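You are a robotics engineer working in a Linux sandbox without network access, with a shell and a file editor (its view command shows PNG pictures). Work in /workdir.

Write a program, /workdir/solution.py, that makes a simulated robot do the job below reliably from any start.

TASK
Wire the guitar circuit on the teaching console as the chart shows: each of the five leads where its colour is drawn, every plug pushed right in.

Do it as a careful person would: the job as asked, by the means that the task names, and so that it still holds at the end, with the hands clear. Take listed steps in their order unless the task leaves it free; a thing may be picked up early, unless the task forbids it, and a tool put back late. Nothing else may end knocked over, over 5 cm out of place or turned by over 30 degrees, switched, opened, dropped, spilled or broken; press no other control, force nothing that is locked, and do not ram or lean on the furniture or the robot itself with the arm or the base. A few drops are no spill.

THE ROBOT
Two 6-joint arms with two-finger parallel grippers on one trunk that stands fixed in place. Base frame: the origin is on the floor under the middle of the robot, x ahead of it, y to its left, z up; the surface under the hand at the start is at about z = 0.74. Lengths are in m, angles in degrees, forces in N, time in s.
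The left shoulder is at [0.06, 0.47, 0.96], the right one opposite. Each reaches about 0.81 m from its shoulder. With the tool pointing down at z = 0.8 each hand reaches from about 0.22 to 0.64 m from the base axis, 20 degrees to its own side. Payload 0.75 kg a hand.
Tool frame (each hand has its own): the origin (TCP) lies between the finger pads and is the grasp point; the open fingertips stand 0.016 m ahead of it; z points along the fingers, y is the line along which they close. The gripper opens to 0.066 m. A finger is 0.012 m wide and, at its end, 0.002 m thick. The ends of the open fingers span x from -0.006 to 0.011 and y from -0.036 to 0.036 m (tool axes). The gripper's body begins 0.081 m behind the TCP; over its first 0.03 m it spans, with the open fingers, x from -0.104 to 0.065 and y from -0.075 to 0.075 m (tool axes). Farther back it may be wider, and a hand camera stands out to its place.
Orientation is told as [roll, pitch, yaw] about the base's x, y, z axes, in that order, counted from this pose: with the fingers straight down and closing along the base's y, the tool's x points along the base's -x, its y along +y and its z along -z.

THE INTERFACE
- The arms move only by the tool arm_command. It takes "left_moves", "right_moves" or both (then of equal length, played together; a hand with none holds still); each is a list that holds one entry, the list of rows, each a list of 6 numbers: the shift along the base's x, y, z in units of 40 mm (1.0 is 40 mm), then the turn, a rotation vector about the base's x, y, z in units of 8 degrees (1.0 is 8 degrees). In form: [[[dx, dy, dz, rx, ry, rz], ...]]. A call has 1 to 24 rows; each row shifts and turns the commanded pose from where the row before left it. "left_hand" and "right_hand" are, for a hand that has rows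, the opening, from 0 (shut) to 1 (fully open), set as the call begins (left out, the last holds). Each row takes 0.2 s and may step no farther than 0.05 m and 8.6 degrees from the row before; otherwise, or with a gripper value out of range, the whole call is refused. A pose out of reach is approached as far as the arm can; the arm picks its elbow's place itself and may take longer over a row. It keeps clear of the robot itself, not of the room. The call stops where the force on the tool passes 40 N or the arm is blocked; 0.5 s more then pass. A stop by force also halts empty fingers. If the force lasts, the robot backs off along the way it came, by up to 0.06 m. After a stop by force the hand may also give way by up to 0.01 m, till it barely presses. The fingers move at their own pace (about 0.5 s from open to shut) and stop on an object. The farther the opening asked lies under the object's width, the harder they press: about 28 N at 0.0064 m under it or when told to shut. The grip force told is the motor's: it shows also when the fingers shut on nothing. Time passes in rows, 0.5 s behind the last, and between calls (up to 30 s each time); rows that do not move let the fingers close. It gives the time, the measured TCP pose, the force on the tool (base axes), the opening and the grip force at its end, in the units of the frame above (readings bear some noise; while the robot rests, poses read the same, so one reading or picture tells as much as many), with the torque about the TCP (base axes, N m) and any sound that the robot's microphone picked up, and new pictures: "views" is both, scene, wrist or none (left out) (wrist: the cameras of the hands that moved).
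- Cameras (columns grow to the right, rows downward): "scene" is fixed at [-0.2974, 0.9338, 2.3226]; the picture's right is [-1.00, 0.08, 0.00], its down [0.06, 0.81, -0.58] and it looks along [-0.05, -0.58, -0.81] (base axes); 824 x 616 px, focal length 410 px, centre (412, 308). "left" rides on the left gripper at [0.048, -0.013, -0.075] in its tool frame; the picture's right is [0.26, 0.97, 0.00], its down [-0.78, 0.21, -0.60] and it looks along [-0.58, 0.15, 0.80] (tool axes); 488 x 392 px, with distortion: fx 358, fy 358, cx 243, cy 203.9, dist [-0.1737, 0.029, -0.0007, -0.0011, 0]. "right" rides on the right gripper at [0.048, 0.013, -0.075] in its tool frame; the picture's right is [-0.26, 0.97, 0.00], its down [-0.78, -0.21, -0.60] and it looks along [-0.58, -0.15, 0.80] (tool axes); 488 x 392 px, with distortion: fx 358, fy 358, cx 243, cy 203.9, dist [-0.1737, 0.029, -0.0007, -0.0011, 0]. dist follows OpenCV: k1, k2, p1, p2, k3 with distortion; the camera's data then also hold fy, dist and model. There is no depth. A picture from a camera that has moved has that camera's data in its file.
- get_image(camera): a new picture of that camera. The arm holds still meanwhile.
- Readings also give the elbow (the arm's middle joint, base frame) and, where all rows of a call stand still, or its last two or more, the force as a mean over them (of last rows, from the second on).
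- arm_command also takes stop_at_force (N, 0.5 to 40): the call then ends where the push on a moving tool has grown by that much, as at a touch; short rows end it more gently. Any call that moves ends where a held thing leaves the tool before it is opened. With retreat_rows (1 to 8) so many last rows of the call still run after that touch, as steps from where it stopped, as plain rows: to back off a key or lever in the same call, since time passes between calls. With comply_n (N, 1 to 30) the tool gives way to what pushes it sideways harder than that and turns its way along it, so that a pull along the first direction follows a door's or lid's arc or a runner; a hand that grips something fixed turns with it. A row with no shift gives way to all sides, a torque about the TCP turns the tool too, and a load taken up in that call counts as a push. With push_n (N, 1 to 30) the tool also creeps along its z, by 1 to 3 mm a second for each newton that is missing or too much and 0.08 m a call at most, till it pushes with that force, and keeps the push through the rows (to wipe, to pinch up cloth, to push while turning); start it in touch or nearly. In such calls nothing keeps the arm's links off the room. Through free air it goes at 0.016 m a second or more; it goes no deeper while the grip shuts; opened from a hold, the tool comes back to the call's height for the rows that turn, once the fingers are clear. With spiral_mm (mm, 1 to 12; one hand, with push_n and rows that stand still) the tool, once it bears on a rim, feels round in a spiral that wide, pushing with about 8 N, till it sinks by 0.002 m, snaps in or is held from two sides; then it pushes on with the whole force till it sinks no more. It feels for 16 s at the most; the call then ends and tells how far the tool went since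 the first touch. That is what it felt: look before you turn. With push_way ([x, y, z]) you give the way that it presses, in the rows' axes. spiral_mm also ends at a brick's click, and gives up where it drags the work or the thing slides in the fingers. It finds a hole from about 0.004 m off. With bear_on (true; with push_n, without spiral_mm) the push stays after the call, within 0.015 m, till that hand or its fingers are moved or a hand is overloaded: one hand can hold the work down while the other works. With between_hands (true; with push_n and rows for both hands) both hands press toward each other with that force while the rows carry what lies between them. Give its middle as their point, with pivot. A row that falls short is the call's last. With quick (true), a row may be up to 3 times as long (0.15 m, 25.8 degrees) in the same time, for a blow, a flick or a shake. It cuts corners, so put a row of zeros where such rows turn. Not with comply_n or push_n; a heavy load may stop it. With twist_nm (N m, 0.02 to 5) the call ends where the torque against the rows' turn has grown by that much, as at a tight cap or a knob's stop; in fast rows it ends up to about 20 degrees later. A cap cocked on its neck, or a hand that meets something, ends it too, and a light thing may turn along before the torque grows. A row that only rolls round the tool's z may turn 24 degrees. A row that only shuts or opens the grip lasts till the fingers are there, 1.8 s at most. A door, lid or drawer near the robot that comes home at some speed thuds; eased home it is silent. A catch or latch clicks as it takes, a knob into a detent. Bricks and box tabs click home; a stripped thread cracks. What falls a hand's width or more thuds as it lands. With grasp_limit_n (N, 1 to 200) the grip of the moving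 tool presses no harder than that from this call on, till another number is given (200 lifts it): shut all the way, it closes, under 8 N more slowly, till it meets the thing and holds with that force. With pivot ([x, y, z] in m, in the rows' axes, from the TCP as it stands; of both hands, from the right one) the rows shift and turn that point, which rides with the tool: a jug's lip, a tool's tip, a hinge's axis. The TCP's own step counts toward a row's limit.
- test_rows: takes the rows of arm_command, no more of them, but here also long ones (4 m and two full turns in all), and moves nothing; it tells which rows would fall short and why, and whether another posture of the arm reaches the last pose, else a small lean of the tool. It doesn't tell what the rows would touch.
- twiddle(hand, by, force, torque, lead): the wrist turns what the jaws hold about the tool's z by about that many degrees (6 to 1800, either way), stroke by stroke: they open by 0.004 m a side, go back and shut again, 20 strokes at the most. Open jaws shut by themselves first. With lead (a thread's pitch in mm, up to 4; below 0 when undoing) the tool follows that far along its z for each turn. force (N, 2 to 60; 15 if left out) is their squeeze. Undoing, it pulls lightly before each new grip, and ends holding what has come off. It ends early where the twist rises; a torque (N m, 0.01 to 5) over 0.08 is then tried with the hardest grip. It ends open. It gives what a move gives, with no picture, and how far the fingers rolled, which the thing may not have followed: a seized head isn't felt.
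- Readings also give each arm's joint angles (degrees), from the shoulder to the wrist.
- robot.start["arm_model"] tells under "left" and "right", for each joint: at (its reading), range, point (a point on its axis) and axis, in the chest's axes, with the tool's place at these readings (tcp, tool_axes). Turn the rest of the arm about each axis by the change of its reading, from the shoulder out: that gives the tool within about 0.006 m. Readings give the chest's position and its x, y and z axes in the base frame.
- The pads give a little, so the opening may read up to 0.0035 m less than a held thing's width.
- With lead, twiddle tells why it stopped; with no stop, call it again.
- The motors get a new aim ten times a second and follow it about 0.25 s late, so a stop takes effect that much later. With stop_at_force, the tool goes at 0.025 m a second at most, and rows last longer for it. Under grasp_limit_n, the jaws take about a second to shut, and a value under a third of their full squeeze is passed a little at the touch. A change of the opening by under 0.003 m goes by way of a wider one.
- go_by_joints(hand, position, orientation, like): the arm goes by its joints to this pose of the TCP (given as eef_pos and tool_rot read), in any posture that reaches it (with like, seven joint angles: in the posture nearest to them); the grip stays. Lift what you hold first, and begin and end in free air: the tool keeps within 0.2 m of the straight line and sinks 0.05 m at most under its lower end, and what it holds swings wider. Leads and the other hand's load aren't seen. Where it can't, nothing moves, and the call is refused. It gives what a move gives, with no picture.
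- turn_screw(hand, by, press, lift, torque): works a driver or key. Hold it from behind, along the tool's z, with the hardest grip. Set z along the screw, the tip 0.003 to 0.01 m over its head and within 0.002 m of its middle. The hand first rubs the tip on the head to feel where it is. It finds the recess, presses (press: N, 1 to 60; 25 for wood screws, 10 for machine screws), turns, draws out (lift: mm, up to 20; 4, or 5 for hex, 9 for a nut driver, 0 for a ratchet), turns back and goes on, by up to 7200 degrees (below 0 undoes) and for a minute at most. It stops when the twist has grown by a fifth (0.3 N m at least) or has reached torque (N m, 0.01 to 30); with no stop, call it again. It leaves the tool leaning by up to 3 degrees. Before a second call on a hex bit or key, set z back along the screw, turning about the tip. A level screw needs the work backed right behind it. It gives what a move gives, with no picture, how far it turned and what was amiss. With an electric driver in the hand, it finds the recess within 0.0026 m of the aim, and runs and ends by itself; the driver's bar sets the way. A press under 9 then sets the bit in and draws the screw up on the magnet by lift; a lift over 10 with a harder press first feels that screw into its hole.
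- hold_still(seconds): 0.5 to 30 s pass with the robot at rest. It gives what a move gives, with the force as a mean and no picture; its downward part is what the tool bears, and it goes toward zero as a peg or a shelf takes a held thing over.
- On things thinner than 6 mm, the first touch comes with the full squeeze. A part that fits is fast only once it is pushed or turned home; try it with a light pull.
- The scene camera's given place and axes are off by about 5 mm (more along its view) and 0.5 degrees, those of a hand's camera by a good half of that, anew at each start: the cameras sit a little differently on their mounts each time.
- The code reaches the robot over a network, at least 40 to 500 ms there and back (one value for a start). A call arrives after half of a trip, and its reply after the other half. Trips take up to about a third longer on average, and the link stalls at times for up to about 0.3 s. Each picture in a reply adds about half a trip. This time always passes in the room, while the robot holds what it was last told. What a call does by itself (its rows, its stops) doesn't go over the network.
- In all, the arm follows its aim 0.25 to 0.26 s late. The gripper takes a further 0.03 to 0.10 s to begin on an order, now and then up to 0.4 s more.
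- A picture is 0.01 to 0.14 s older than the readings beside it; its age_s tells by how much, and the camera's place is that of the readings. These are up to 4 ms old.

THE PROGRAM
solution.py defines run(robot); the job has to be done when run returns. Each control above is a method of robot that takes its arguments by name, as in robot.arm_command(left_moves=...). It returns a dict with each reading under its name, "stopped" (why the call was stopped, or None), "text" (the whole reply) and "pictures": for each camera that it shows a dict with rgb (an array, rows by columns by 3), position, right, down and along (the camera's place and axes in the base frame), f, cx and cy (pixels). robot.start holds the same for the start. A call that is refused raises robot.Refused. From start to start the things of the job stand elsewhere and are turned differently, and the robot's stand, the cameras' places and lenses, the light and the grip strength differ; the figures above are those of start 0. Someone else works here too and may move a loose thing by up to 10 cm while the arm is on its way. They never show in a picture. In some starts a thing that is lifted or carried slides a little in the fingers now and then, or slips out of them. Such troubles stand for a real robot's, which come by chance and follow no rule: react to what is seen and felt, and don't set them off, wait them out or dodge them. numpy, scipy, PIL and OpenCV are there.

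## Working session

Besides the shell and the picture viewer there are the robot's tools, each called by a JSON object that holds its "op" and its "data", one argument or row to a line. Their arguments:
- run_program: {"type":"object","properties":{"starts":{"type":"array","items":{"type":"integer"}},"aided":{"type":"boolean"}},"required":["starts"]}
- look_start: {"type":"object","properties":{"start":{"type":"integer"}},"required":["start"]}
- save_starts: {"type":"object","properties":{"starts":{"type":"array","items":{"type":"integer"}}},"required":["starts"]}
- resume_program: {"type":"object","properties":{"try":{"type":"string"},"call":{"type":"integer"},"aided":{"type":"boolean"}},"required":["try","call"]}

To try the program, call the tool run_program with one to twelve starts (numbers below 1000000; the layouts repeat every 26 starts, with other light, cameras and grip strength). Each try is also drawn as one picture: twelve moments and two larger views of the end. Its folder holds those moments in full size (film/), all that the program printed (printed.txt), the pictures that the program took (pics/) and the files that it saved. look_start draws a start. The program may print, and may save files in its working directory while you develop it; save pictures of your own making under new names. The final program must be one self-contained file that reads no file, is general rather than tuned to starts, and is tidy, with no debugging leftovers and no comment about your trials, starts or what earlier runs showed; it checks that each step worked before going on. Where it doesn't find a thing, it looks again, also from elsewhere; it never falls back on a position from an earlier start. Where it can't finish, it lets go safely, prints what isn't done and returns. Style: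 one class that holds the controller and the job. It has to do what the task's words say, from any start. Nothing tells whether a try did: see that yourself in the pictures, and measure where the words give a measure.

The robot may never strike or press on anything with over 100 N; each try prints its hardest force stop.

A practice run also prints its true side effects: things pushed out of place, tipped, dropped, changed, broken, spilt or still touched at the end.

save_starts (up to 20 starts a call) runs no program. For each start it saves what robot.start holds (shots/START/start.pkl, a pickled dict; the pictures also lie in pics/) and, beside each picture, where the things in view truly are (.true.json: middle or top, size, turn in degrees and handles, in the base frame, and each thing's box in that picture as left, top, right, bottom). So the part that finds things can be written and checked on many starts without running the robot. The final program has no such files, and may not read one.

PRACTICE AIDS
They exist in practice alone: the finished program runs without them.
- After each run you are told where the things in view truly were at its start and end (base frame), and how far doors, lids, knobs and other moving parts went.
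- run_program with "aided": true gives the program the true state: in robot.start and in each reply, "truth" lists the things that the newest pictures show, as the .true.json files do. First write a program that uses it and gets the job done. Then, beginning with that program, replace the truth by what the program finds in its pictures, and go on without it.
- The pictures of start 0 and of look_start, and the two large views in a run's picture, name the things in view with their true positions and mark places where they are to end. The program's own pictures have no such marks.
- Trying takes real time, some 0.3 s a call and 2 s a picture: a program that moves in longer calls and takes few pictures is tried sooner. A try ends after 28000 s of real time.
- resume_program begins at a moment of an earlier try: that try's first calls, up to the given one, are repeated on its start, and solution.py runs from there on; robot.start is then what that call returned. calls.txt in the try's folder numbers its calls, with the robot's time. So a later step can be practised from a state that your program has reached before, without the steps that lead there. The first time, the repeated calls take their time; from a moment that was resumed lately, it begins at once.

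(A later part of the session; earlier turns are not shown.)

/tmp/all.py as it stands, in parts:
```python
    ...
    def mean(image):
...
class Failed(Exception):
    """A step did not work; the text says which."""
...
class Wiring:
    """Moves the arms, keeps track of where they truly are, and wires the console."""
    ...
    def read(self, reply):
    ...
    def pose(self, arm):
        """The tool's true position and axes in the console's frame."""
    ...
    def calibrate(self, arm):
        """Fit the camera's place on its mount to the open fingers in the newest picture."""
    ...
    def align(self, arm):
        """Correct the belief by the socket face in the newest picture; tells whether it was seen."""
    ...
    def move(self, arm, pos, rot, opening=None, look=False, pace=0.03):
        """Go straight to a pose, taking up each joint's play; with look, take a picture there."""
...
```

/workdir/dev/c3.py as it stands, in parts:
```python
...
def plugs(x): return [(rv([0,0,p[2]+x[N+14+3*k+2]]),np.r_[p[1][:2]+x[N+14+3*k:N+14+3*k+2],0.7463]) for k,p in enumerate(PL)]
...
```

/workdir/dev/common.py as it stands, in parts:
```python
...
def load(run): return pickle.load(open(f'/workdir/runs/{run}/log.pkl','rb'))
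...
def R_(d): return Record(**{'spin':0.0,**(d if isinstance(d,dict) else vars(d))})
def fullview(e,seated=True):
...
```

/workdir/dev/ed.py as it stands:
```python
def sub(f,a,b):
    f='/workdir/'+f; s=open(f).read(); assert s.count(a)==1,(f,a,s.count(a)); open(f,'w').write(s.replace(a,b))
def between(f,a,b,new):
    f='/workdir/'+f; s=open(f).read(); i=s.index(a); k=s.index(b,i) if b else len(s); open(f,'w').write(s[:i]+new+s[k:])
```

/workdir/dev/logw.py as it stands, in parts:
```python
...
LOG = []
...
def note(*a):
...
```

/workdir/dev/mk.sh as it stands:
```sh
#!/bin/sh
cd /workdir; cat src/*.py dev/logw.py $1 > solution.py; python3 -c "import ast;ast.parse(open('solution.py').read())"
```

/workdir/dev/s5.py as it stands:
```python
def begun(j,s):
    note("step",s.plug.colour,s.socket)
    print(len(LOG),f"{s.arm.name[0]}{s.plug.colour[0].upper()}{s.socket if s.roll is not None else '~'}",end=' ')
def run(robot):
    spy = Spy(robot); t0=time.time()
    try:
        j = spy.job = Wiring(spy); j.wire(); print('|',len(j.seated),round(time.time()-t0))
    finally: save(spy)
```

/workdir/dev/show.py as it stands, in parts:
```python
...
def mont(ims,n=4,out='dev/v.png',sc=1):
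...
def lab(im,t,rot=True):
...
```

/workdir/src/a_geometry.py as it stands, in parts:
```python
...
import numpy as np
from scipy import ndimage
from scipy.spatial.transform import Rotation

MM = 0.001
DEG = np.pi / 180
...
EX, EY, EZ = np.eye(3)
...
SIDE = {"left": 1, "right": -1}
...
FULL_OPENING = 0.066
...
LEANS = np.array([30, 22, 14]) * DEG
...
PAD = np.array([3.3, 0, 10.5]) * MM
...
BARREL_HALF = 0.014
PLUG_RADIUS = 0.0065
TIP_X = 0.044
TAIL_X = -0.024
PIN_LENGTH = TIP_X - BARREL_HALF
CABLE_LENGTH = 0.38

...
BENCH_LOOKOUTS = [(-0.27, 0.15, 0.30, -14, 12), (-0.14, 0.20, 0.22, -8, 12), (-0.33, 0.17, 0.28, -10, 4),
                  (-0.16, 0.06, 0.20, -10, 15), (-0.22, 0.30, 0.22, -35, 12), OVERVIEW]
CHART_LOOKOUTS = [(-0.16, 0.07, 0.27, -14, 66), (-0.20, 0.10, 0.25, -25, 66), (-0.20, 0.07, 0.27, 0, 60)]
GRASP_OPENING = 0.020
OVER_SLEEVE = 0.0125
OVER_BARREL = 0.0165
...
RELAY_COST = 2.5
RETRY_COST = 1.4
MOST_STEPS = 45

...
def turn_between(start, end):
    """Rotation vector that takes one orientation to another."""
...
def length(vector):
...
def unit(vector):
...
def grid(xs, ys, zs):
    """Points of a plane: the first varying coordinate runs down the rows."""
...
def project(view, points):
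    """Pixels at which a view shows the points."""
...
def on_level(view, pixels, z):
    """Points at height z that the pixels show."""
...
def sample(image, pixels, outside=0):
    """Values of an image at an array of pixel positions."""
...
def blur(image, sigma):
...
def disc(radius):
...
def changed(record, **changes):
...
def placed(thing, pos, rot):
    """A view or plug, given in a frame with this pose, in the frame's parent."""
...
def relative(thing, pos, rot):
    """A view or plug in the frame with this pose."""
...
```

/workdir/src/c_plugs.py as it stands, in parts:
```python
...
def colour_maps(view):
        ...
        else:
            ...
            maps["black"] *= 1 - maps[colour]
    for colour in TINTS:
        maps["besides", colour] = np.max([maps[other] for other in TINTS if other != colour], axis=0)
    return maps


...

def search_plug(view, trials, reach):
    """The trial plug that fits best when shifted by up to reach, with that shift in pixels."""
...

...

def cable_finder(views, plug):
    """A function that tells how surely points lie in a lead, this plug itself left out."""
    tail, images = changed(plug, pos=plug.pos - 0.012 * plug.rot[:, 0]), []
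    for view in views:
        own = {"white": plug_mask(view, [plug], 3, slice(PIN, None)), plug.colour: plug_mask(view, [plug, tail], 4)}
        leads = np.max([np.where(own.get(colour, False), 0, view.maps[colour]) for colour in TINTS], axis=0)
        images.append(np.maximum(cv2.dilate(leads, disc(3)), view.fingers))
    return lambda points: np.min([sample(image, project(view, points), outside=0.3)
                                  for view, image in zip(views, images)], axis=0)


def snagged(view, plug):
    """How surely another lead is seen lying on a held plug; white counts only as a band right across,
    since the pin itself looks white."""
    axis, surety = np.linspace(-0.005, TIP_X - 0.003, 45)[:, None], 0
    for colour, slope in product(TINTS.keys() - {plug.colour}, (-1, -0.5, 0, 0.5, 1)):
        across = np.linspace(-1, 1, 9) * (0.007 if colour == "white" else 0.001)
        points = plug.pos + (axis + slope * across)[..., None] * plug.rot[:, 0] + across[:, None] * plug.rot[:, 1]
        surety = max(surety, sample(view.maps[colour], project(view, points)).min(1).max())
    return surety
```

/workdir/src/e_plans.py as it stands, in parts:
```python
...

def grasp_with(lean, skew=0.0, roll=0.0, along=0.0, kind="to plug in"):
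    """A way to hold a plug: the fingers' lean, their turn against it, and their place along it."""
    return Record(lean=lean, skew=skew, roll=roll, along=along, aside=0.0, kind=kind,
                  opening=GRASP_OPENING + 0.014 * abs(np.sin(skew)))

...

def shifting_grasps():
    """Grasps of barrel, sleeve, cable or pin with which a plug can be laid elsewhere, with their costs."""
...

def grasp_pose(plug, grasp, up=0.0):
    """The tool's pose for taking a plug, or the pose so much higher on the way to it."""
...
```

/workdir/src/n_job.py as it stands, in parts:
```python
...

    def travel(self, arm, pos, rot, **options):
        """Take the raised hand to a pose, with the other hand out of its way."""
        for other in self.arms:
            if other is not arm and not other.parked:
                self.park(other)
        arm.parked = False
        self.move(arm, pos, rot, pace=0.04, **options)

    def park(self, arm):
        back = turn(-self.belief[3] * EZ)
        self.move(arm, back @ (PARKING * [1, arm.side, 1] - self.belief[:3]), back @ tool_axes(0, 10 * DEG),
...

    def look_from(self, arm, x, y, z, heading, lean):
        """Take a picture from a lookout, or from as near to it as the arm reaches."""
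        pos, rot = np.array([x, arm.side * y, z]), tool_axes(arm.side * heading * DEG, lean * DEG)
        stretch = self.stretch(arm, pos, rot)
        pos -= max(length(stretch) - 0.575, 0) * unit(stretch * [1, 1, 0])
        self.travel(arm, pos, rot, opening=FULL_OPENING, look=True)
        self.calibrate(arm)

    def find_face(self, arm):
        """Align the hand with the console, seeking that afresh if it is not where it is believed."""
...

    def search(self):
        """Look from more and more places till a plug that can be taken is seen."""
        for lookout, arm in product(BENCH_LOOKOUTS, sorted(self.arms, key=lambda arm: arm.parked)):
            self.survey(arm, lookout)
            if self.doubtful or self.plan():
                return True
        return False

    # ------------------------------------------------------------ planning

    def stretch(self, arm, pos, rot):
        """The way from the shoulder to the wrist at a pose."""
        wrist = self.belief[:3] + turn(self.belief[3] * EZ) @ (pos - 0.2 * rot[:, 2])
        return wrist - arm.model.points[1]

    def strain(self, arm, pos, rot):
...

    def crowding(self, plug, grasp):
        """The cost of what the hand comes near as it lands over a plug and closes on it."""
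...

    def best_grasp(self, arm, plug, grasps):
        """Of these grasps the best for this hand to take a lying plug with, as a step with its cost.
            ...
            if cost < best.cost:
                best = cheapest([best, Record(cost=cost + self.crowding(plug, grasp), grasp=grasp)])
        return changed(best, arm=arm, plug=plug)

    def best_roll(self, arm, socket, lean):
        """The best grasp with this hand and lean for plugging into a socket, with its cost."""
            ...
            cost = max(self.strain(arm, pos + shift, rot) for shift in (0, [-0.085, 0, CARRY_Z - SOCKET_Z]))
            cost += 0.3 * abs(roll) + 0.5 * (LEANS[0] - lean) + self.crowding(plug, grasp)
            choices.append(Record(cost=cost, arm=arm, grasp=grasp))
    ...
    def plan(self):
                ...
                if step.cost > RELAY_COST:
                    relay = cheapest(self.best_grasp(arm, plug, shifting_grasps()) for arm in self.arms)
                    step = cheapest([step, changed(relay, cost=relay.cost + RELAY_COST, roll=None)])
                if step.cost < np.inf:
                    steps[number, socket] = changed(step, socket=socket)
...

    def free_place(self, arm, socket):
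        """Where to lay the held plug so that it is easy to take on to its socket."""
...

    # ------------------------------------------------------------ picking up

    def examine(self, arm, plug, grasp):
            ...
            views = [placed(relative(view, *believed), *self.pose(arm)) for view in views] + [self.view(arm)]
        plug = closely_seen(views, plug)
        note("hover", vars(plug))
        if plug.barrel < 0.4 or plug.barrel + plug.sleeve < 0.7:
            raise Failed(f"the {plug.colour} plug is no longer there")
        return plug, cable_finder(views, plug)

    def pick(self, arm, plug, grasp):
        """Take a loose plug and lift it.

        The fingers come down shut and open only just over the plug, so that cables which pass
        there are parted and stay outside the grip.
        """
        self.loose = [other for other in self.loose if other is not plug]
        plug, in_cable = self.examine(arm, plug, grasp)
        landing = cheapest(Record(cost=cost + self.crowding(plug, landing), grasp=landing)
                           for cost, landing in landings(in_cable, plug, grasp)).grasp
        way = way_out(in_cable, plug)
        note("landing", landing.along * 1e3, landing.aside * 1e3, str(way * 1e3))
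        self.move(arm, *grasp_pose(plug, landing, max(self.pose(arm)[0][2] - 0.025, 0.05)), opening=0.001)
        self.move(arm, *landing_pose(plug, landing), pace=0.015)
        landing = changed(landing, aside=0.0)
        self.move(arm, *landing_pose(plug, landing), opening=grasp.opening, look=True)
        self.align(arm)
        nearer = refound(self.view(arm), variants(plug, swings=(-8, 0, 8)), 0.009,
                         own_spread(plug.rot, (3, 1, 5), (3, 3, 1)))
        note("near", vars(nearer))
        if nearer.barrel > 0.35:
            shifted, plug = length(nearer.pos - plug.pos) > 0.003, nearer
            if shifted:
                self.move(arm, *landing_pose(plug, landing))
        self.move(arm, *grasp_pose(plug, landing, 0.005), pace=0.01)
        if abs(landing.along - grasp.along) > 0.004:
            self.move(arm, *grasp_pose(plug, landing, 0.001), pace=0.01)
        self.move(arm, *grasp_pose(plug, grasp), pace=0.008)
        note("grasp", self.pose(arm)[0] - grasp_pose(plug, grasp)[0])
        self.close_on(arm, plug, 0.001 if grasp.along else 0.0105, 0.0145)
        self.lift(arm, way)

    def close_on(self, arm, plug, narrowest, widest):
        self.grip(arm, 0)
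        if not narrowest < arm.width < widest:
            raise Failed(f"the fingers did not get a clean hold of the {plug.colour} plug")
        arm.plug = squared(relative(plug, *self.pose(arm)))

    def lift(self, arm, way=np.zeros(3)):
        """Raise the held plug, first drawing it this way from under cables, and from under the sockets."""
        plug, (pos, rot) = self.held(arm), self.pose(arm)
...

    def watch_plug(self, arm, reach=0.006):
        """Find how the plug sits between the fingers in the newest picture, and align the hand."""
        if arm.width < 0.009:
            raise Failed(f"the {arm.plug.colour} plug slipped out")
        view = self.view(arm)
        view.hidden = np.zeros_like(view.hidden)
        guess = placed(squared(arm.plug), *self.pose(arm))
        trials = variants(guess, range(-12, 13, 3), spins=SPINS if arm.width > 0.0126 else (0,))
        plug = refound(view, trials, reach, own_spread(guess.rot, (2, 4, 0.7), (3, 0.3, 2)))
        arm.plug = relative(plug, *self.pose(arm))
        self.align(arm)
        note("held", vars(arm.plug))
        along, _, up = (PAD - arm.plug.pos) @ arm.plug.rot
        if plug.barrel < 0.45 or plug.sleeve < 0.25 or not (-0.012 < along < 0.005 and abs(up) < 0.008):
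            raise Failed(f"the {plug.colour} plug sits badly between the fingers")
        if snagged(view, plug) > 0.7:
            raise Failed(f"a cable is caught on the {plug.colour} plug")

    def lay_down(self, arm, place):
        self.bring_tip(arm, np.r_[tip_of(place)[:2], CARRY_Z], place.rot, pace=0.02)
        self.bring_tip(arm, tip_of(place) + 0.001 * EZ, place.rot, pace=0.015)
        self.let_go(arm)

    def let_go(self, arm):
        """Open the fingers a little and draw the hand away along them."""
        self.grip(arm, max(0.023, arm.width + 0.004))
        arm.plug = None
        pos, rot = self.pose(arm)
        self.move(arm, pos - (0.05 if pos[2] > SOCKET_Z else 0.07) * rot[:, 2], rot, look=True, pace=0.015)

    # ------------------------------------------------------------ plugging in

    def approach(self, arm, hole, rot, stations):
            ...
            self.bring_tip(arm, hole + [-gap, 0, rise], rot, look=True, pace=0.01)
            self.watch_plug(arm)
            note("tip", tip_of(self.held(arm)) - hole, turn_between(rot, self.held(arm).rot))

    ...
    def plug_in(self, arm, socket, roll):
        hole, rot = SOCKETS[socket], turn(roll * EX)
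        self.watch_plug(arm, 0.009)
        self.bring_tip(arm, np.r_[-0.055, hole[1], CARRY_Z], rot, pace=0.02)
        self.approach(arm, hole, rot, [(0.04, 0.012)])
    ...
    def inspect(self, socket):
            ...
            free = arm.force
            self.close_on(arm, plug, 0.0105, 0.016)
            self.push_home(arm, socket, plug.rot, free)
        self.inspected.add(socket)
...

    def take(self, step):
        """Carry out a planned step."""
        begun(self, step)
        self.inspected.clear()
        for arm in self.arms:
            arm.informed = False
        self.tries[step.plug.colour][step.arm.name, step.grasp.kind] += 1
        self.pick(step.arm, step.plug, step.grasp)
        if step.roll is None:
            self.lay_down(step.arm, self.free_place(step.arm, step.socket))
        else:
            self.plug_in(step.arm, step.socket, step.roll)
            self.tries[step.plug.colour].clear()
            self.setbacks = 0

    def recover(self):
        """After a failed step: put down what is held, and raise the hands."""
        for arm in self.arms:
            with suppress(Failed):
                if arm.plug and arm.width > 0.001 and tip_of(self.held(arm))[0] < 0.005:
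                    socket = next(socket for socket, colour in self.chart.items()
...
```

View /workdir/dev/v.png

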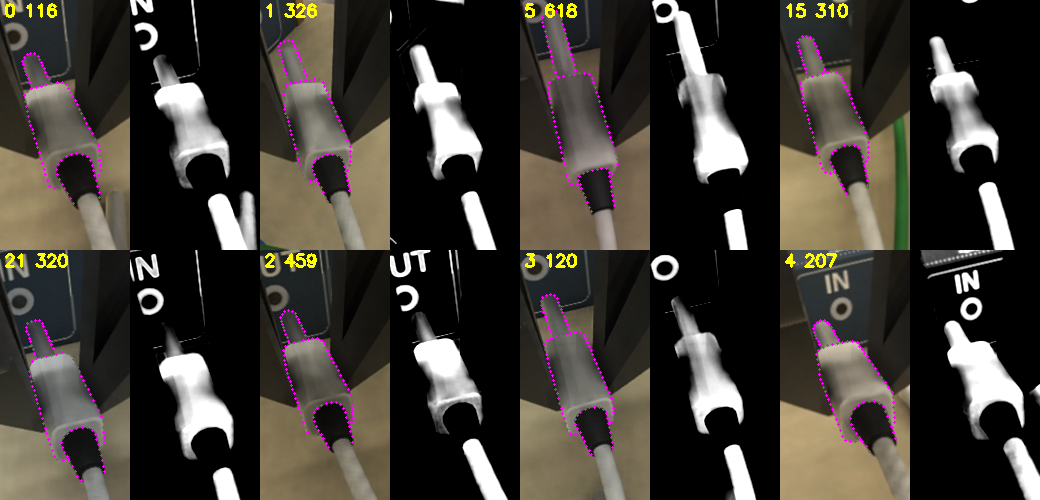

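```bash
cd /workdir/dev; cat pl.py; cat show.py; cp -r ../src src_024; ls
```

```text
from common import *
A=pickle.load(open('all.pkl','rb'))
k=list(A)[0]; print(len(A),A[k][0],vars(A[k][1][0]).keys())
CH={'red':[0,2],'yellow':[1,3],'blue':[4,7],'green':[5,8],'white':[6,9]}
class R: pass
for s in (eval(sys.argv[1]) if len(sys.argv)>1 else A):
    r=R(); r.start=shot(s); j=Wiring(r); org,pl=A[s]; j.belief[:3]=org; j.chart={k:c for c in CH for k in CH[c]}
    j.loose=[lying_plug(p.colour,*p.pos[:2],heading_of(p)) for p in pl]; out=[]; t0=time.time(); tot=0
    for it in range(16):
        if len(j.seated)==10: break
        try: st=j.plan()
        except Failed as e: st=None
        if st is None: out.append('FAIL'); break
        plugs=j.loose+list(j.seated.values())
        cov=sum(covering([p for p in plugs if p.colour==c],st.plug) for c in TINTS)
        out.append(f"{st.arm.name[0]}{st.plug.colour[0].upper()}{st.socket if st.roll is not None else '~'}:{st.cost:.1f}"+(f"/c{cov:.1f}" if cov>.05 else '')+(f"/s{st.grasp.skew/DEG:.0f}" if st.grasp.skew else '')+(f'/L{st.grasp.lean/DEG:.0f}' if st.grasp.lean<29*DEG else ''))
        j.loose=[p for p in j.loose if p is not st.plug]
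        if st.roll is None:
            j.bench=(j.view(j.arms[0]),colour_maps(j.view(j.arms[0]))); j.held=lambda arm:st.plug
            st.arm.plug=squared(relative(st.plug,*grasp_pose(st.plug,st.grasp))); p=j.free_place(st.arm,st.socket); j.loose.append(p); out[-1]+=f"({p.pos[0]*1e3:.0f},{p.pos[1]*1e3:.0f})"
        else: j.seated[st.socket]=socketed_plug(st.plug.colour,st.socket,st.roll)
    print(s,f"y{org[1]:.2f}",' '.join(out),f"{time.time()-t0:.0f}s")
import pickle,cv2,numpy as np,sys
def mont(ims,n=4,out='dev/v.png',sc=1):
    ims=[cv2.resize(i,None,fx=sc,fy=sc,interpolation=cv2.INTER_CUBIC if sc>1 else cv2.INTER_AREA) for i in ims]
    H=max(i.shape[0] for i in ims);W=max(i.shape[1] for i in ims)
    ims=[np.pad(i if i.ndim==3 else np.dstack([i]*3),((0,H-i.shape[0]),(0,W-i.shape[1]),(0,0))) for i in ims]
    n=min(n,len(ims))
    while len(ims)%n: ims.append(np.zeros_like(ims[0]))
    cv2.imwrite(out,np.vstack([np.hstack(ims[i:i+n]) for i in range(0,len(ims),n)])[...,::-1])
def lab(im,t,rot=True):
    im=(cv2.rotate(im,cv2.ROTATE_180) if rot else im).copy(); cv2.putText(im,t,(4,16),0,0.55,(255,255,0),2); return im
if __name__=='__main__':
    L=pickle.load(open(sys.argv[1]+'/log.pkl','rb')); L=L['log'] if isinstance(L,dict) else L
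    idx=eval(sys.argv[2]) if len(sys.argv)>2 else range(len(L))
    ims=[]
    for i in idx:
        for c,p in (L[i]['o'].get('pictures') or {}).items():
            if c!='scene': ims.append(lab(p['rgb'],f"{i} {c} {L[i]['tag']}"))
    mont(ims,int(sys.argv[3]) if len(sys.argv)>3 else 4,sc=float(sys.argv[4]) if len(sys.argv)>4 else 1)
all.pkl
am.pkl
ba.pkl
c1.py
c2.py
c3.py
c4.py
cam.py
ch.py
closeups.pkl
common.py
cs.py
e1.py
e2.py
e3.py
e4.py
ed.py
f1.py
f2.py
h1.py
h2.py
h3.py
h4.py
h5.py
h6.py
h7.py
j1.py
jq.py
jq2.py
k1.py
k2.py
k3.py
kin.py
lg.py
lib0.py
lib1.py
lk.py
logw.py
m0.png
m12.png
m18.png
m24.png
m6.png
mk.sh
mont.py
mosaic.pkl
p1.py
p2.py
p3.py
pd.py
pk.py
pl.py
plot.py
ps.py
r1.py
rg.pkl
s1.py
s2.py
s3.py
s4.py
s5.py
scenes.png
sf.py
sh.py
show.py
so.py
so2.pkl
so2.py
src_023
src_024
st.py
su.py
sv.pkl
sv.py
t1.py
t10.py
t11.py
t2.py
t3.py
t4.py
t5.py
t6.py
t7.py
t8.py
t9.py
tr.py
undef.py
v.png
v1.png
v1.py
v2.py
v3.py
w.png
```

```bash
cd /workdir/dev; cat > e5.py <<'E'
from ed import *
sub('src/a_geometry.py','from scipy import ndimage\n','from scipy import ndimage\nfrom scipy.sparse.csgraph import dijkstra\n')
sub('src/a_geometry.py','PIN_LENGTH = TIP_X - BARREL_HALF\n','')
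sub('src/a_geometry.py','MOST_STEPS = 45','MOST_STEPS = 60')
# cable finder without the pale fringe of blue
between('src/c_plugs.py','def cable_finder','def snagged','''def cable_finder(views, plug):
    """A function that tells how surely points lie in a lead, this plug itself left out."""
    tail, images = changed(plug, pos=plug.pos - 0.012 * plug.rot[:, 0]), []
    for view in views:
        # The pin and the fringes of the blue lead look white.
        ignored = {"white": plug_mask(view, [plug], 3, slice(PIN, None)) | (cv2.dilate(view.maps["blue"], disc(4)) > 0.5)}
        ignored[plug.colour] = ignored.get(plug.colour, False) | plug_mask(view, [plug, tail], 4)
        leads = np.max([np.where(ignored.get(colour, False), 0, view.maps[colour]) for colour in TINTS], axis=0)
        images.append(np.maximum(cv2.dilate(leads, disc(3)), view.fingers))
    return lambda points: np.min([sample(image, project(view, points), outside=0.3)
                                  for view, image in zip(views, images)], axis=0)


def cable_from(view, plug):
    """Points along a plug's cable as far as it can be followed, and how far along each is."""
    points = grid(np.arange(-0.4, -0.01, 0.003), np.arange(-0.45, 0.45, 0.003), 0.004)
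    tinted = sample(view.maps[plug.colour] * ~view.hidden, project(view, points))
    thin = cv2.morphologyEx(tinted, cv2.MORPH_TOPHAT, disc(4)) > 0.45
    spots = np.vstack([on_level(view, project(view, points_along(plug)[:1]), 0.004), points[thin][:3000]])
    gaps = length(spots[:, None] - spots)
    ways, before = dijkstra((gaps + 3 * np.maximum(gaps - 0.005, 0)) * (gaps < 0.035), indices=0,
                            return_predecessors=True)
    path = [np.argmax(np.where(np.isfinite(ways), ways, -1))]
    while path[0] != 0:
        path.insert(0, before[path[0]])
    return spots[path], np.r_[0, np.cumsum(gaps[path[:-1], path[1:]])]


def cable_stretches(view, plug, seated):
    """Stretches of a lead's cable near its loose end, each as a plug that points there, with the distance."""
    path, ways = cable_from(view, plug)
    slack = ways[-1] - 0.2 if seated else ways[-1]
    if seated:
        path, ways = path[::-1], ways[-1] - ways[::-1]
    for way in np.arange(0.03, min(0.11, slack), 0.013):
        (x0, x, x1), (y0, y, y1) = (np.interp(way + np.array([0.012, 0, -0.012]), ways, path[:, i]) for i in (0, 1))
        yield lying_plug(plug.colour, x, y, np.arctan2(y1 - y0, x1 - x0)), way - TAIL_X


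def stretch_seen(views, stretch):
    """A stretch of cable found again in close views from both sides."""
    shifts = grid(0, np.linspace(-15, 15, 21), np.arange(-3, 22, 3)).reshape(-1, 1, 3) * MM @ stretch.rot.T
    trials, images = variants(stretch, swings=range(-30, 31, 10)), [blur(view.maps[stretch.colour], 2) for view in views]
    scores = np.array([np.mean([sample(image, project(view, points_along(trial, -0.012, 0.012) + shifts))
                                for view, image in zip(views, images)], axis=(0, 2)) for trial in trials])
    best, shift = np.unravel_index((scores - 8 * length(shifts[:, 0])).argmax(), scores.shape)
    return changed(trials[best], pos=stretch.pos + shifts[shift, 0], score=scores[best, shift])


''')
sub('src/e_plans.py','''def grasp_with(lean, skew=0.0, roll=0.0, along=0.0, kind="to plug in"):
    """A way to hold a plug: the fingers' lean, their turn against it, and their place along it."""
    return Record(lean=lean, skew=skew, roll=roll, along=along, aside=0.0, kind=kind,
''','''def grasp_with(lean, skew=0.0, roll=0.0, along=0.0, kind=TO_PLUG_IN, behind=0.0):
    """A way to hold a plug: the fingers' lean, their turn against it, and their place along it.

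    Where a stretch of cable stands in for the plug, behind tells how far it is from that.
    """
    return Record(lean=lean, skew=skew, roll=roll, along=along, aside=0.0, kind=kind, behind=behind,
''')
between('src/e_plans.py','def shifting_grasps','def grasp_pose','''def shifting_grasps(behind=0.0):
    """Grasps with which a plug can be laid elsewhere, each with its cost."""
    ways = [(lean, skew) for lean in (*LEANS[::2], 0) for skew in (0, -30, 30)] + [(0, 150), (0, 180), (0, 210)]
    holds = [("by the barrel", 0, 0), ("by the sleeve", 0.3, -21), ("by the cable", 0.6, -34), ("by the pin", 0.8, 28)]
    return [(cost + 0.8 * (not lean) + abs(skew) / 100, grasp_with(lean, skew * DEG, 0, along * MM, kind, behind))
            for kind, cost, along in ([("far back", 1 + 3 * behind, 0)] if behind else holds) for lean, skew in ways]


''')
sub('src/a_geometry.py','GRASP_OPENING = 0.020\n','TO_PLUG_IN = "to plug in"\nGRASP_OPENING = 0.020\nBARREL_WIDTHS = (0.0105, 0.0145)\n')
N='src/n_job.py'
between(N,'    def travel','    def park','''    def travel(self, arm, pos, rot, **options):
        """Take the raised hand to a pose, or as near as it reaches, with the other hand out of its way."""
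        for other in self.arms:
            if other is not arm and not other.parked:
                self.park(other)
        arm.parked = False
        stretch = self.stretch(arm, pos, rot)
        self.move(arm, pos - max(length(stretch) - 0.58, 0) * unit(stretch * [1, 1, 0]), rot, pace=0.04, **options)

''')
between(N,'    def look_from','    def find_face','''    def look_from(self, arm, x, y, z, heading, lean):
        """Take a picture from a lookout."""
        self.travel(arm, np.array([x, arm.side * y, z]), tool_axes(arm.side * heading * DEG, lean * DEG),
                    opening=FULL_OPENING, look=True)
        self.calibrate(arm)

''')
between(N,'    def search','    # ------------------------------------------------------------ planning','''    def search(self):
        """Look from more and more places for a plug that can be taken, and at last for a cable to pull."""
        for pull, lookout, arm in product((False, True), BENCH_LOOKOUTS, sorted(self.arms, key=lambda arm: arm.parked)):
            self.survey(arm, lookout)
            if self.doubtful or self.plan():
                return True
            for socket, plug in product(self.chart.keys() - self.seated.keys(), self.seated.values()):
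                if pull and plug.colour == self.chart[socket]:
                    step = self.best_pull(plug, seated=True)
                    if step.cost < np.inf:
                        self.take(changed(step, socket=socket, roll=None))
                        return True
        return False

''')
between(N,'    def crowding','    def best_grasp','''    def crowding(self, plug, grasp, landing):
        """The cost of what the hand comes near as it lands over a plug and slides to its grasp."""
        slide = [changed(grasp, along=along) for along in set(np.linspace(landing.along, grasp.along, 4))]
        points = np.vstack([hand_points(0, *landing_pose(plug, landing))]
                           + [hand_points(grasp.opening, *grasp_pose(plug, each)) for each in slide])
        if meets_console(points):
            return np.inf
        fixed = [gap_to_plug(points, other, TAIL_X - 0.012) for other in self.seated.values()
                 if length(other.pos - plug.pos) > 0.005]
        free = [gap_to_plug(points, other) for other in self.loose if other is not plug]
        return 4 * ramp(np.array(fixed), 0.012, 0.005).sum() + 1.5 * ramp(np.array(free), 0.01, 0.003).sum()

''')
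sub(N,'Record(cost=cost + self.crowding(plug, grasp), grasp=grasp)','Record(cost=cost + self.crowding(plug, grasp, grasp), grasp=grasp)')
sub(N,'(LEANS[0] - lean) + self.crowding(plug, grasp)','(LEANS[0] - lean) + self.crowding(plug, grasp, grasp)')
sub(N,'''    def best_roll(''','''    def best_pull(self, plug, seated=False):
        """The best way to pull a lead's loose end elsewhere by its cable, given either of its plugs."""
        view, best = self.bench, Record(cost=np.inf)
        for stretch, behind in cable_stretches(view, plug, seated):
            around = grid((-0.006, 0, 0.006), np.linspace(-0.012, 0.012, 7), 0) @ stretch.rot.T + stretch.pos
            clutter = 6 * sample(view.maps["besides", plug.colour], project(view, around)).mean()
            grasps = [(cost + clutter, grasp) for cost, grasp in shifting_grasps(behind)]
            best = cheapest([best] + [self.best_grasp(arm, stretch, grasps) for arm in self.arms])
        return best

    def best_relay(self, plug):
        """The best way to lay a plug elsewhere first; it costs more each time that this has not helped."""
        step = cheapest(self.best_grasp(arm, plug, shifting_grasps()) for arm in self.arms)
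        if step.cost > 1:
            step = cheapest([step, self.best_pull(plug)])
        return changed(step, cost=step.cost + RELAY_COST * (1 + 0.4 * self.tries[plug.colour]["relays"]), roll=None)

    def best_roll(''')
sub(N,'''                    relay = cheapest(self.best_grasp(arm, plug, shifting_grasps()) for arm in self.arms)
                    step = cheapest([step, changed(relay, cost=relay.cost + RELAY_COST, roll=None)])
''','''                    step = cheapest([step, self.best_relay(plug)])
''')
between(N,'    def free_place','    # ------------------------------------------------------------ picking up','''    def free_place(self, arm, socket, behind=0.0):
        """Where to lay the held plug so that it is easy to take on, even if its cable swings it back."""
        taker, held, view = self.best_hand(socket), self.held(arm), self.bench
        hand = relative(Record(pos=np.zeros(3), rot=np.eye(3)), arm.plug.pos, arm.plug.rot)
        swung = grasp_with(taker.grasp.lean, np.clip(0.6 * heading_of(held), -0.5, 0.5))
        places = []
        for heading, x, y in product(np.array([0, -35, 35, -75, 75]) * DEG, (-0.1, -0.125, -0.075, -0.15),
                                     np.arange(-0.24, 0.25, 0.015)):
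            place = lying_plug(held.colour, max(x - behind, -0.19), y, heading)
            axis = points_along(place, end=TIP_X + behind)
            around = np.vstack([axis + place.rot @ [0, side, up] for side in (-0.012, 0, 0.012) for up in (0, 0.02)])
            cost = 1.5 * abs(heading) + 3 * length(place.pos - held.pos)
            cost += 6 * sample(view.maps["besides", held.colour], project(view, around), outside=0.2).mean()
            cost += sum(2 * ramp(gap_to_plug(axis, other), 0.035, 0.012) for other in self.loose)
            cost += sum(ramp(abs(y - other.pos[1]), 0.03, 0.01) for other in self.seated.values())
            if length(turn_between(held.rot, place.rot)) < 120 * DEG:
                places.append((cost, place))
        best = Record(cost=np.inf, place=lying_plug(held.colour, min(held.pos[0], -0.1) - behind / 2, held.pos[1],
                                                    heading_of(held)))
        for cost, place in sorted(places, key=lambda entry: entry[0]):
            if cost < best.cost:
                laying = placed(hand, place.pos, place.rot)
                cost += self.strain(arm, laying.pos, laying.rot)
            if cost < best.cost:
                cost += sum(min(self.strain(taker.arm, *grasp_pose(place, grasp)), 4) / 2
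                            for grasp in (swung, changed(swung, skew=0.0)))
                best = cheapest([best, Record(cost=cost, place=place)])
        return best.place

''')
sub(N,'''        plug = closely_seen(views, plug)
        note("hover", vars(plug))
        if plug.barrel < 0.4 or plug.barrel + plug.sleeve < 0.7:
''','''        plug = (stretch_seen if grasp.behind else closely_seen)(views, plug)
        note("hover", vars(plug))
        if plug.score < 0.5 if grasp.behind else plug.barrel < 0.4 or plug.barrel + plug.sleeve < 0.7:
''')
between(N,'    def pick(','    def lift(','''    def pick(self, arm, plug, grasp):
        """Take a loose plug and lift it.

        The fingers come down shut and open only just over the plug, so that cables which pass
        there are parted and stay outside the grip.
        """
        self.loose = [other for other in self.loose if other is not plug]
        plug, in_cable = self.examine(arm, plug, grasp)
        landing = cheapest(Record(cost=cost + self.crowding(plug, grasp, landing), grasp=landing)
                           for cost, landing in landings(in_cable, plug, grasp)).grasp
        way = way_out(in_cable, plug)
        note("landing", landing.along * 1e3, landing.aside * 1e3, str(way * 1e3))
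        self.travel(arm, *grasp_pose(plug, landing, max(self.pose(arm)[0][2] - 0.025, 0.05)), opening=0.001)
        self.move(arm, *landing_pose(plug, landing), pace=0.015)
        landing = changed(landing, aside=0.0)
        self.move(arm, *landing_pose(plug, landing), opening=grasp.opening, look=True)
        self.align(arm)
        if not grasp.behind:
            plug = self.follow(arm, plug, landing)
        self.move(arm, *grasp_pose(plug, landing, 0.005), pace=0.01)
        if abs(landing.along - grasp.along) > 0.004:
            self.move(arm, *grasp_pose(plug, landing, 0.001), pace=0.01)
        # A plug that is propped up may sink as the fingers touch what bears it.
        for level in [plug, settled(plug)][:1 + int(plug.pos[2] > PLUG_RADIUS + 0.003)]:
            self.move(arm, *grasp_pose(level, grasp, -np.clip(level.pos[2] - 0.015, 0, 0.003)),
                      opening=grasp.opening, pace=0.008)
            note("grasp", self.pose(arm)[0] - grasp_pose(level, grasp)[0])
            self.grip(arm, 0)
            if 0.001 < arm.width < BARREL_WIDTHS[1]:
                arm.plug = squared(relative(level, *self.pose(arm)))
                return self.lift(arm, way)
            self.grip(arm, grasp.opening + 0.003)
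        raise Failed(f"the fingers did not get a clean hold of the {plug.colour} plug")

    def follow(self, arm, plug, landing):
        """The plug as the hand sees it from just above; the hand follows if it has shifted."""
        nearer = refound(self.view(arm), variants(plug, swings=(-8, 0, 8)), 0.009,
                         own_spread(plug.rot, (3, 1, 5), (3, 3, 1)))
        note("near", vars(nearer))
        if nearer.barrel < 0.25 and nearer.sleeve < 0.25 and not landing.along:
            raise Failed(f"the {plug.colour} plug has moved away")
        if nearer.barrel < 0.35:
            return plug
        if length(nearer.pos - plug.pos) > 0.003:
            self.move(arm, *landing_pose(nearer, landing))
        return nearer

''')
between(N,'    def watch_plug','    def lay_down','''    def watch_plug(self, arm, reach=0.006):
        """Find how the plug sits between the fingers, align the hand, and tell whether it is free of cables."""
        if arm.width < 0.009:
            raise Failed(f"the {arm.plug.colour} plug slipped out")
        view = self.view(arm)
        view.hidden = np.zeros_like(view.hidden)
        guess = placed(squared(arm.plug), *self.pose(arm))
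        trials = variants(guess, range(-12, 13, 3), spins=SPINS if arm.width > 0.0126 else (0,))
        plug = refound(view, trials, reach, own_spread(guess.rot, (2, 4, 0.7), (3, 0.3, 2)))
        arm.plug = relative(plug, *self.pose(arm))
        self.align(arm)
        note("held", vars(arm.plug))
        along, _, up = (PAD - arm.plug.pos) @ arm.plug.rot
        seen = min(plug.barrel, plug.sleeve) > 0.25 and plug.barrel + plug.sleeve > 0.85
        if not (seen and -0.012 < along < 0.005 and abs(up) < 0.008):
            raise Failed(f"the {plug.colour} plug sits badly between the fingers")
        return snagged(view, plug) < 0.7

    def shed(self, arm):
        """Free the lifted plug of cables that came up with it, by lowering it and drawing it back."""
        for again in (True, True, False):
            if self.watch_plug(arm, 0.009):
                return
            if again:
                print(f"({len(LOG)} shed)", end=" ")
                plug = settled(self.held(arm))
                self.bring_tip(arm, tip_of(plug) + 0.003 * EZ, plug.rot, pace=0.015)
                self.lift(arm, -0.055 * plug.rot[:, 0])
        raise Failed(f"a cable is caught on the {arm.plug.colour} plug")

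''')
sub(N,'''            self.watch_plug(arm)
            note("tip"''','''            if not self.watch_plug(arm):
                raise Failed(f"a cable is caught on the {arm.plug.colour} plug")
            note("tip"''')
sub(N,'        self.watch_plug(arm, 0.009)\n        self.bring_tip(arm, np.r_[-0.055','        self.shed(arm)\n        self.bring_tip(arm, np.r_[-0.055')
sub(N,'''            self.close_on(arm, plug, 0.0105, 0.016)
''','''            self.grip(arm, 0)
            if not BARREL_WIDTHS[0] < arm.width < 0.016:
                raise Failed(f"the fingers did not get a clean hold of the {plug.colour} plug")
            arm.plug = squared(relative(plug, *self.pose(arm)))
''')
between(N,'    def take(','    def recover','''    def take(self, step):
        """Carry out a planned step; a plug that is not held by its barrel is laid in a free place."""
        begun(self, step)
        self.inspected.clear()
        for arm in self.arms:
            arm.informed = False
        arm, tries = step.arm, self.tries[step.plug.colour]
        tries[arm.name, step.grasp.kind] += 1
        tries["relays"] = tries["relays"] + 1 if step.roll is None else 0
        self.pick(arm, step.plug, step.grasp)
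        if step.roll is None or arm.width < BARREL_WIDTHS[0]:
            self.lay_down(arm, self.free_place(arm, step.socket, step.grasp.behind))
            for name in SIDE:
                tries[name, TO_PLUG_IN] /= 2
        else:
            self.plug_in(arm, step.socket, step.roll)
            tries.clear()
            self.setbacks = 0

''')
E
python3 e5.py; sed -i "s/else '~'}\",end/else '~'+s.grasp.kind.split()[-1][:3]}\",end/" logw.py; ./mk.sh dev/s5.py; python3 undef.py
cat > rv.py <<'E'
from common import *
class Rb: pass
def revive(D,i):
    L=D['log']; r=Rb(); r.start=D['start']; j=Wiring(r); s=L[i]['post']; j.belief=s['belief'].copy(); j.spread=s['spread'].copy()
    j.seated={k:R_(p) for k,p in s['seated'].items()}; j.loose=[R_(p) for p in s['loose']]
    CH={'red':[0,2],'yellow':[1,3],'blue':[4,7],'green':[5,8],'white':[6,9]}; j.chart=dict(sorted({k:c for c in CH for k in CH[c]}.items()))
    j.read(L[i]['o'])
    for a,b in zip(j.arms,s['arms']): a.camera.pos=b['cam']; a.camera.rot=b['camrot']; a.aim=b['aim']; a.located=True; a.plug=b['plug'] and R_(b['plug'])
    k=max(k for k in range(i+1) if 'look_from' in str(L[k]['tags']) and L[k]['h'] in (L[k]['o'].get('pictures') or {})); j.bench=fullview(L[k])
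    return j
E
cat > t12.py <<'E'
from rv import *
ims=[]
for run,idx in eval(sys.argv[1]):
    D=load(run); L=D['log']
    for i in idx:
        j=revive(D,i); v=j.bench; im=cv2.resize(v.rgb,None,fx=2,fy=2,interpolation=cv2.INTER_CUBIC); t0=time.time()
        ends=[(p,False) for p in j.loose]+[(p,True) for k,p in j.seated.items() if sum(q.colour==p.colour for q in j.seated.values())==1]
        for p,se in ends:
            path,ways=cable_from(v,p)
            cv2.polylines(im,[(project(v,path)*2).round().astype(np.int32)],False,(0,255,255) if se else (255,0,255),1)
            b=j.best_pull(p,se)
            print(run,i,p.colour,se,round(ways[-1],2),round(b.cost,1),b.cost<99 and (b.arm.name,b.plug.pos.round(3),round(heading_of(b.plug)/DEG),round(b.grasp.behind,3),round(b.grasp.skew/DEG),round(b.grasp.lean/DEG)))
            if b.cost<99: cv2.circle(im,tuple((project(v,b.plug.pos)*2).round().astype(int)),6,(0,255,255) if se else (255,0,255),2)
        st=j.plan(); print('  plan',st and (st.arm.name,st.plug.colour,st.grasp.kind,round(st.cost,1)),round(time.time()-t0,1))
        ims.append(lab(cv2.rotate(im,cv2.ROTATE_180)[330:,150:850],f'{run} {i}',False))
mont(ims,3,'v.png',.9)
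E
python3 t12.py "[('024_start3',[396,410,520,529]),('024_start5',[513,691])]"
```

```text
undefined set()
unused {'run', 'copy'}
attr undefined set() meth unused {'wire', '__init__'}
024_start3 396 blue False 0.12 1.6 ('right', array([-0.15,  0.03,  0.01]), 27, np.float64(0.054), 0, 14)
024_start3 396 blue True 0.0 inf False
024_start3 396 red True 0.49 1.7 ('right', array([-0.16,  0.02,  0.01]), 1, np.float64(0.119), 0, 30)
  plan ('right', 'blue', 'to plug in', np.float64(0.1)) 1.2
024_start3 410 blue True 0.42 1.7 ('right', array([-0.19, -0.  ,  0.01]), 50, np.float64(0.132), 0, 14)
024_start3 410 red True 0.0 inf False
  plan None 0.8
024_start3 520 red True 0.0 inf False
  plan None 0.3
024_start3 529 red True 0.46 2.9 ('right', array([-0.06, -0.  ,  0.01]), -34, np.float64(0.132), 30, 30)
  plan None 0.6
024_start5 513 blue False 0.43 1.7 ('right', array([-0.17,  0.11,  0.01]), 68, np.float64(0.08), 0, 14)
024_start5 513 white True 0.42 1.8 ('right', array([-0.17,  0.11,  0.01]), 64, np.float64(0.067), 0, 14)
024_start5 513 blue True 0.5 1.6 ('right', array([-0.13,  0.15,  0.01]), 11, np.float64(0.067), 30, 14)
  plan ('right', 'blue', 'to plug in', np.float64(0.0)) 3.0
024_start5 691 white True 0.0 inf False
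  plan None 0.5
```

View /workdir/dev/v.png

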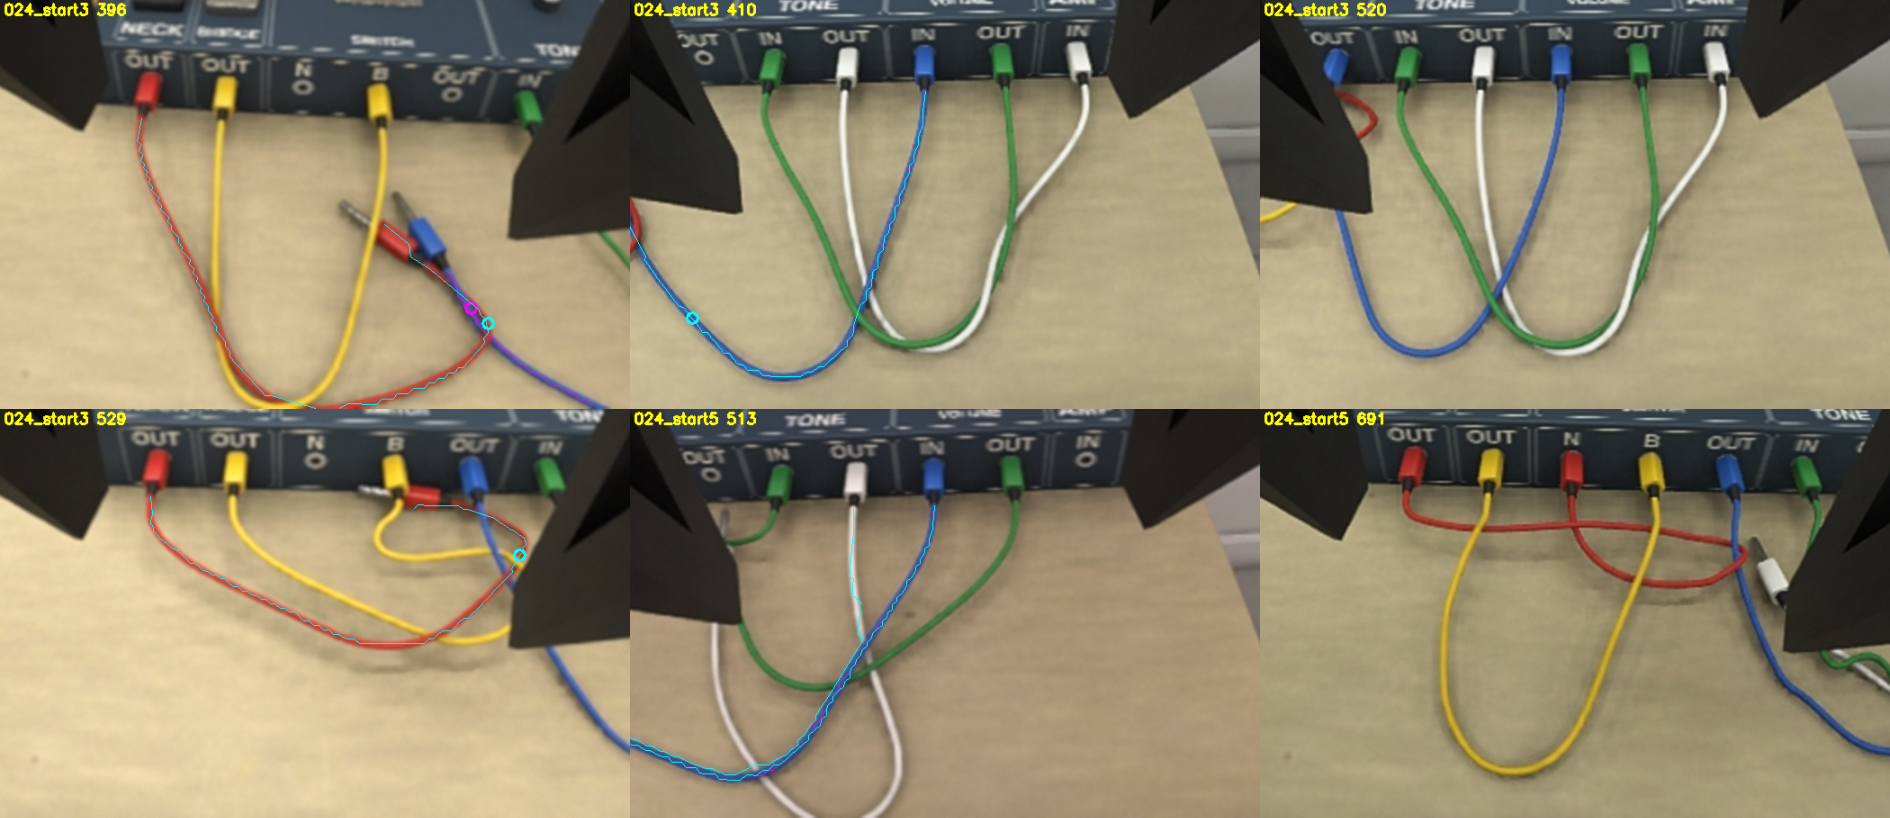

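```bash
cd /workdir/dev; cat > t13.py <<'E'
from common import *
import random
ims=[]
for s in (0,1,5,15,21,2,3,4):
    L=load(f'024_start{s}')['log']; idx=[i for i,e in enumerate(L) if 'inspect' in str(e['tags']) and any(n[0]=='socket' and n[1]==6 for n in e['notes'])][-1:]
    for i in idx:
        v=fullview(L[i],False); m=(np.dstack([v.maps['white'],v.maps['white'],np.maximum(v.maps['white'],v.maps['blue'])])*255).astype(np.uint8)
        ims+= [lab(v.rgb[:300],f'{s}'),lab(m[:300],'')]
mont(ims,4,'v.png',.7)
E
python3 t13.py
```

```text
(no output)
```

View /workdir/dev/v.png

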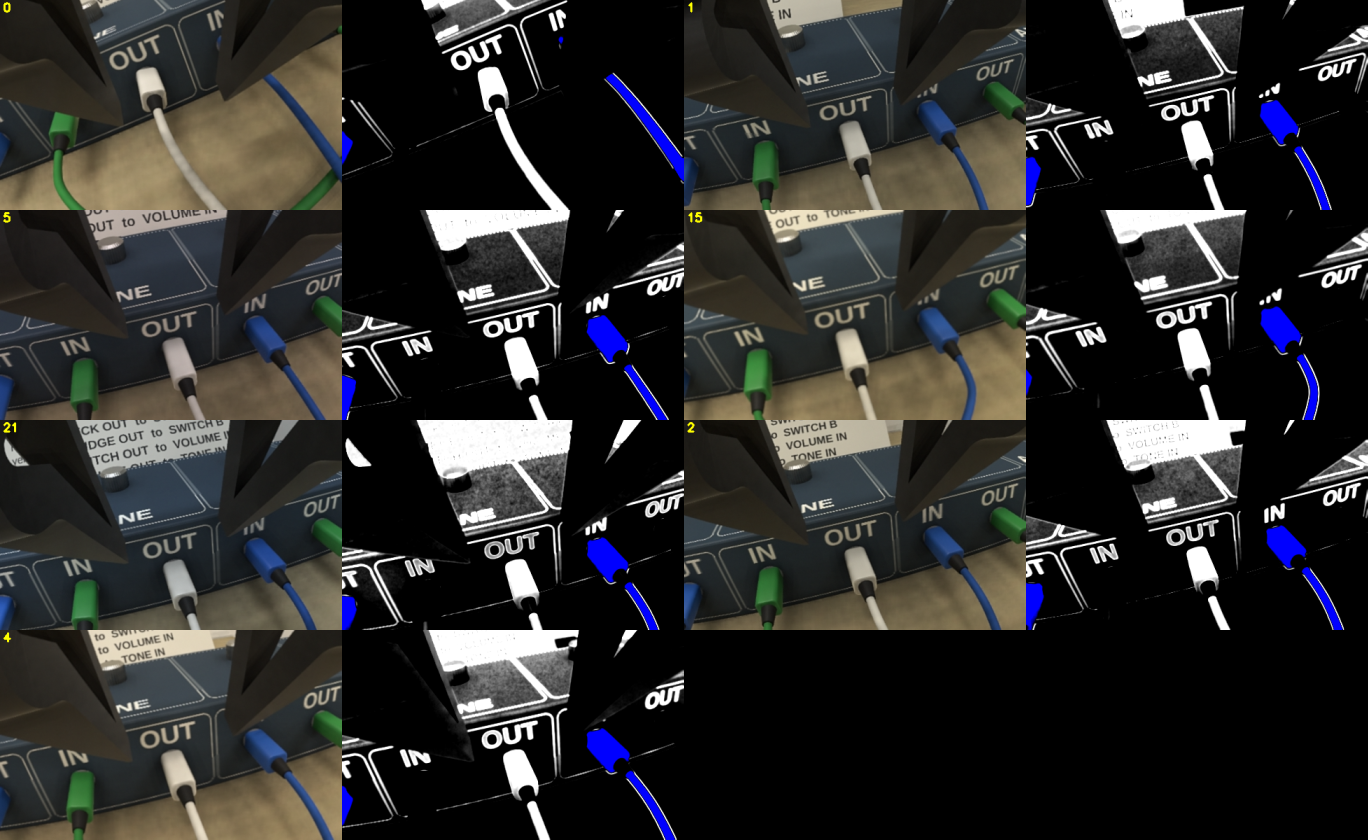

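```bash
cd /workdir/dev; cat > e5.py <<'E'
from ed import *
C='src/c_plugs.py'
sub(C,'''    for colour in TINTS:
        maps["besides"''','''    # Where blue blends into the bench it looks white.
    maps["white"] *= ramp(cv2.dilate(maps["blue"], disc(3)), 0.4, 0.1)
    for colour in TINTS:
        maps["besides"''')
between(C,'        # The pin and the fringes','        images.append(np.maximum','''        own = {"white": plug_mask(view, [plug], 3, slice(PIN, None)), plug.colour: plug_mask(view, [plug, tail], 4)}
        leads = np.max([np.where(own.get(colour, False), 0, view.maps[colour]) for colour in TINTS], axis=0)
''')
E
python3 e5.py; ./mk.sh dev/s5.py; python3 t12.py "[('024_start5',[513,543])]"; python3 pk.py 024_start0 | sed 's/  */ /g'
```

```text
024_start5 513 blue False 0.43 1.2 ('right', array([-0.17,  0.11,  0.01]), 68, np.float64(0.08), 0, 14)
024_start5 513 white True 0.42 1.2 ('right', array([-0.14,  0.  ,  0.01]), 15, np.float64(0.054), 0, 14)
024_start5 513 blue True 0.5 1.4 ('right', array([-0.17,  0.1 ,  0.01]), 67, np.float64(0.132), 0, 14)
  plan ('right', 'blue', 'to plug in', np.float64(0.0)) 1.7
024_start5 543 white False 0.23 1.2 ('right', array([-0.09, -0.04,  0.01]), 8, np.float64(0.054), 0, 14)
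024_start5 543 white True 0.24 3.5 ('right', array([-0.2 , -0.07,  0.01]), -147, np.float64(0.054), 150, 0)
024_start5 543 blue True 0.41 1.2 ('right', array([-0.18,  0.09,  0.01]), 72, np.float64(0.054), 0, 14)
  plan ('right', 'white', 'to plug in', np.float64(2.5)) 1.8
0 296 g [-122. -256. 6.] -9 h0.00 t0.00 land 0 0 [0. 0. 0.] w0.0 the fingers did not get a clean hold o
0 358 r [-148. 137. 6.] 8 h0.00 t0.00 land 0 0 [0. 0. 0.] w12.1 the red plug slipped out the left arm cannot reach its goal
0 487 b [-120. 49. 6.] 52 h0.01 t0.00 land -21 -5 [ 2.45 -21.07 0. ] w12.3
0 505 b [-97. 26. 6.] 33 h0.00 t0.00 land -21 -5 [0. 0. 0.] w12.4
0 520 b [-151. 21. 6.] 48 h0.00 t0.00 land -12 0 [11.23 -9.94 0. ] w13.5
0 540 b [-135. 6. 10.] 34 h0.00 t0.00 land -36 -5 [0. 0. 0.] w3.2
0 556 b [-134. 31. 6.] 30 h0.02 t0.00 land -6 -5 [0. 0. 0.] w11.9
```

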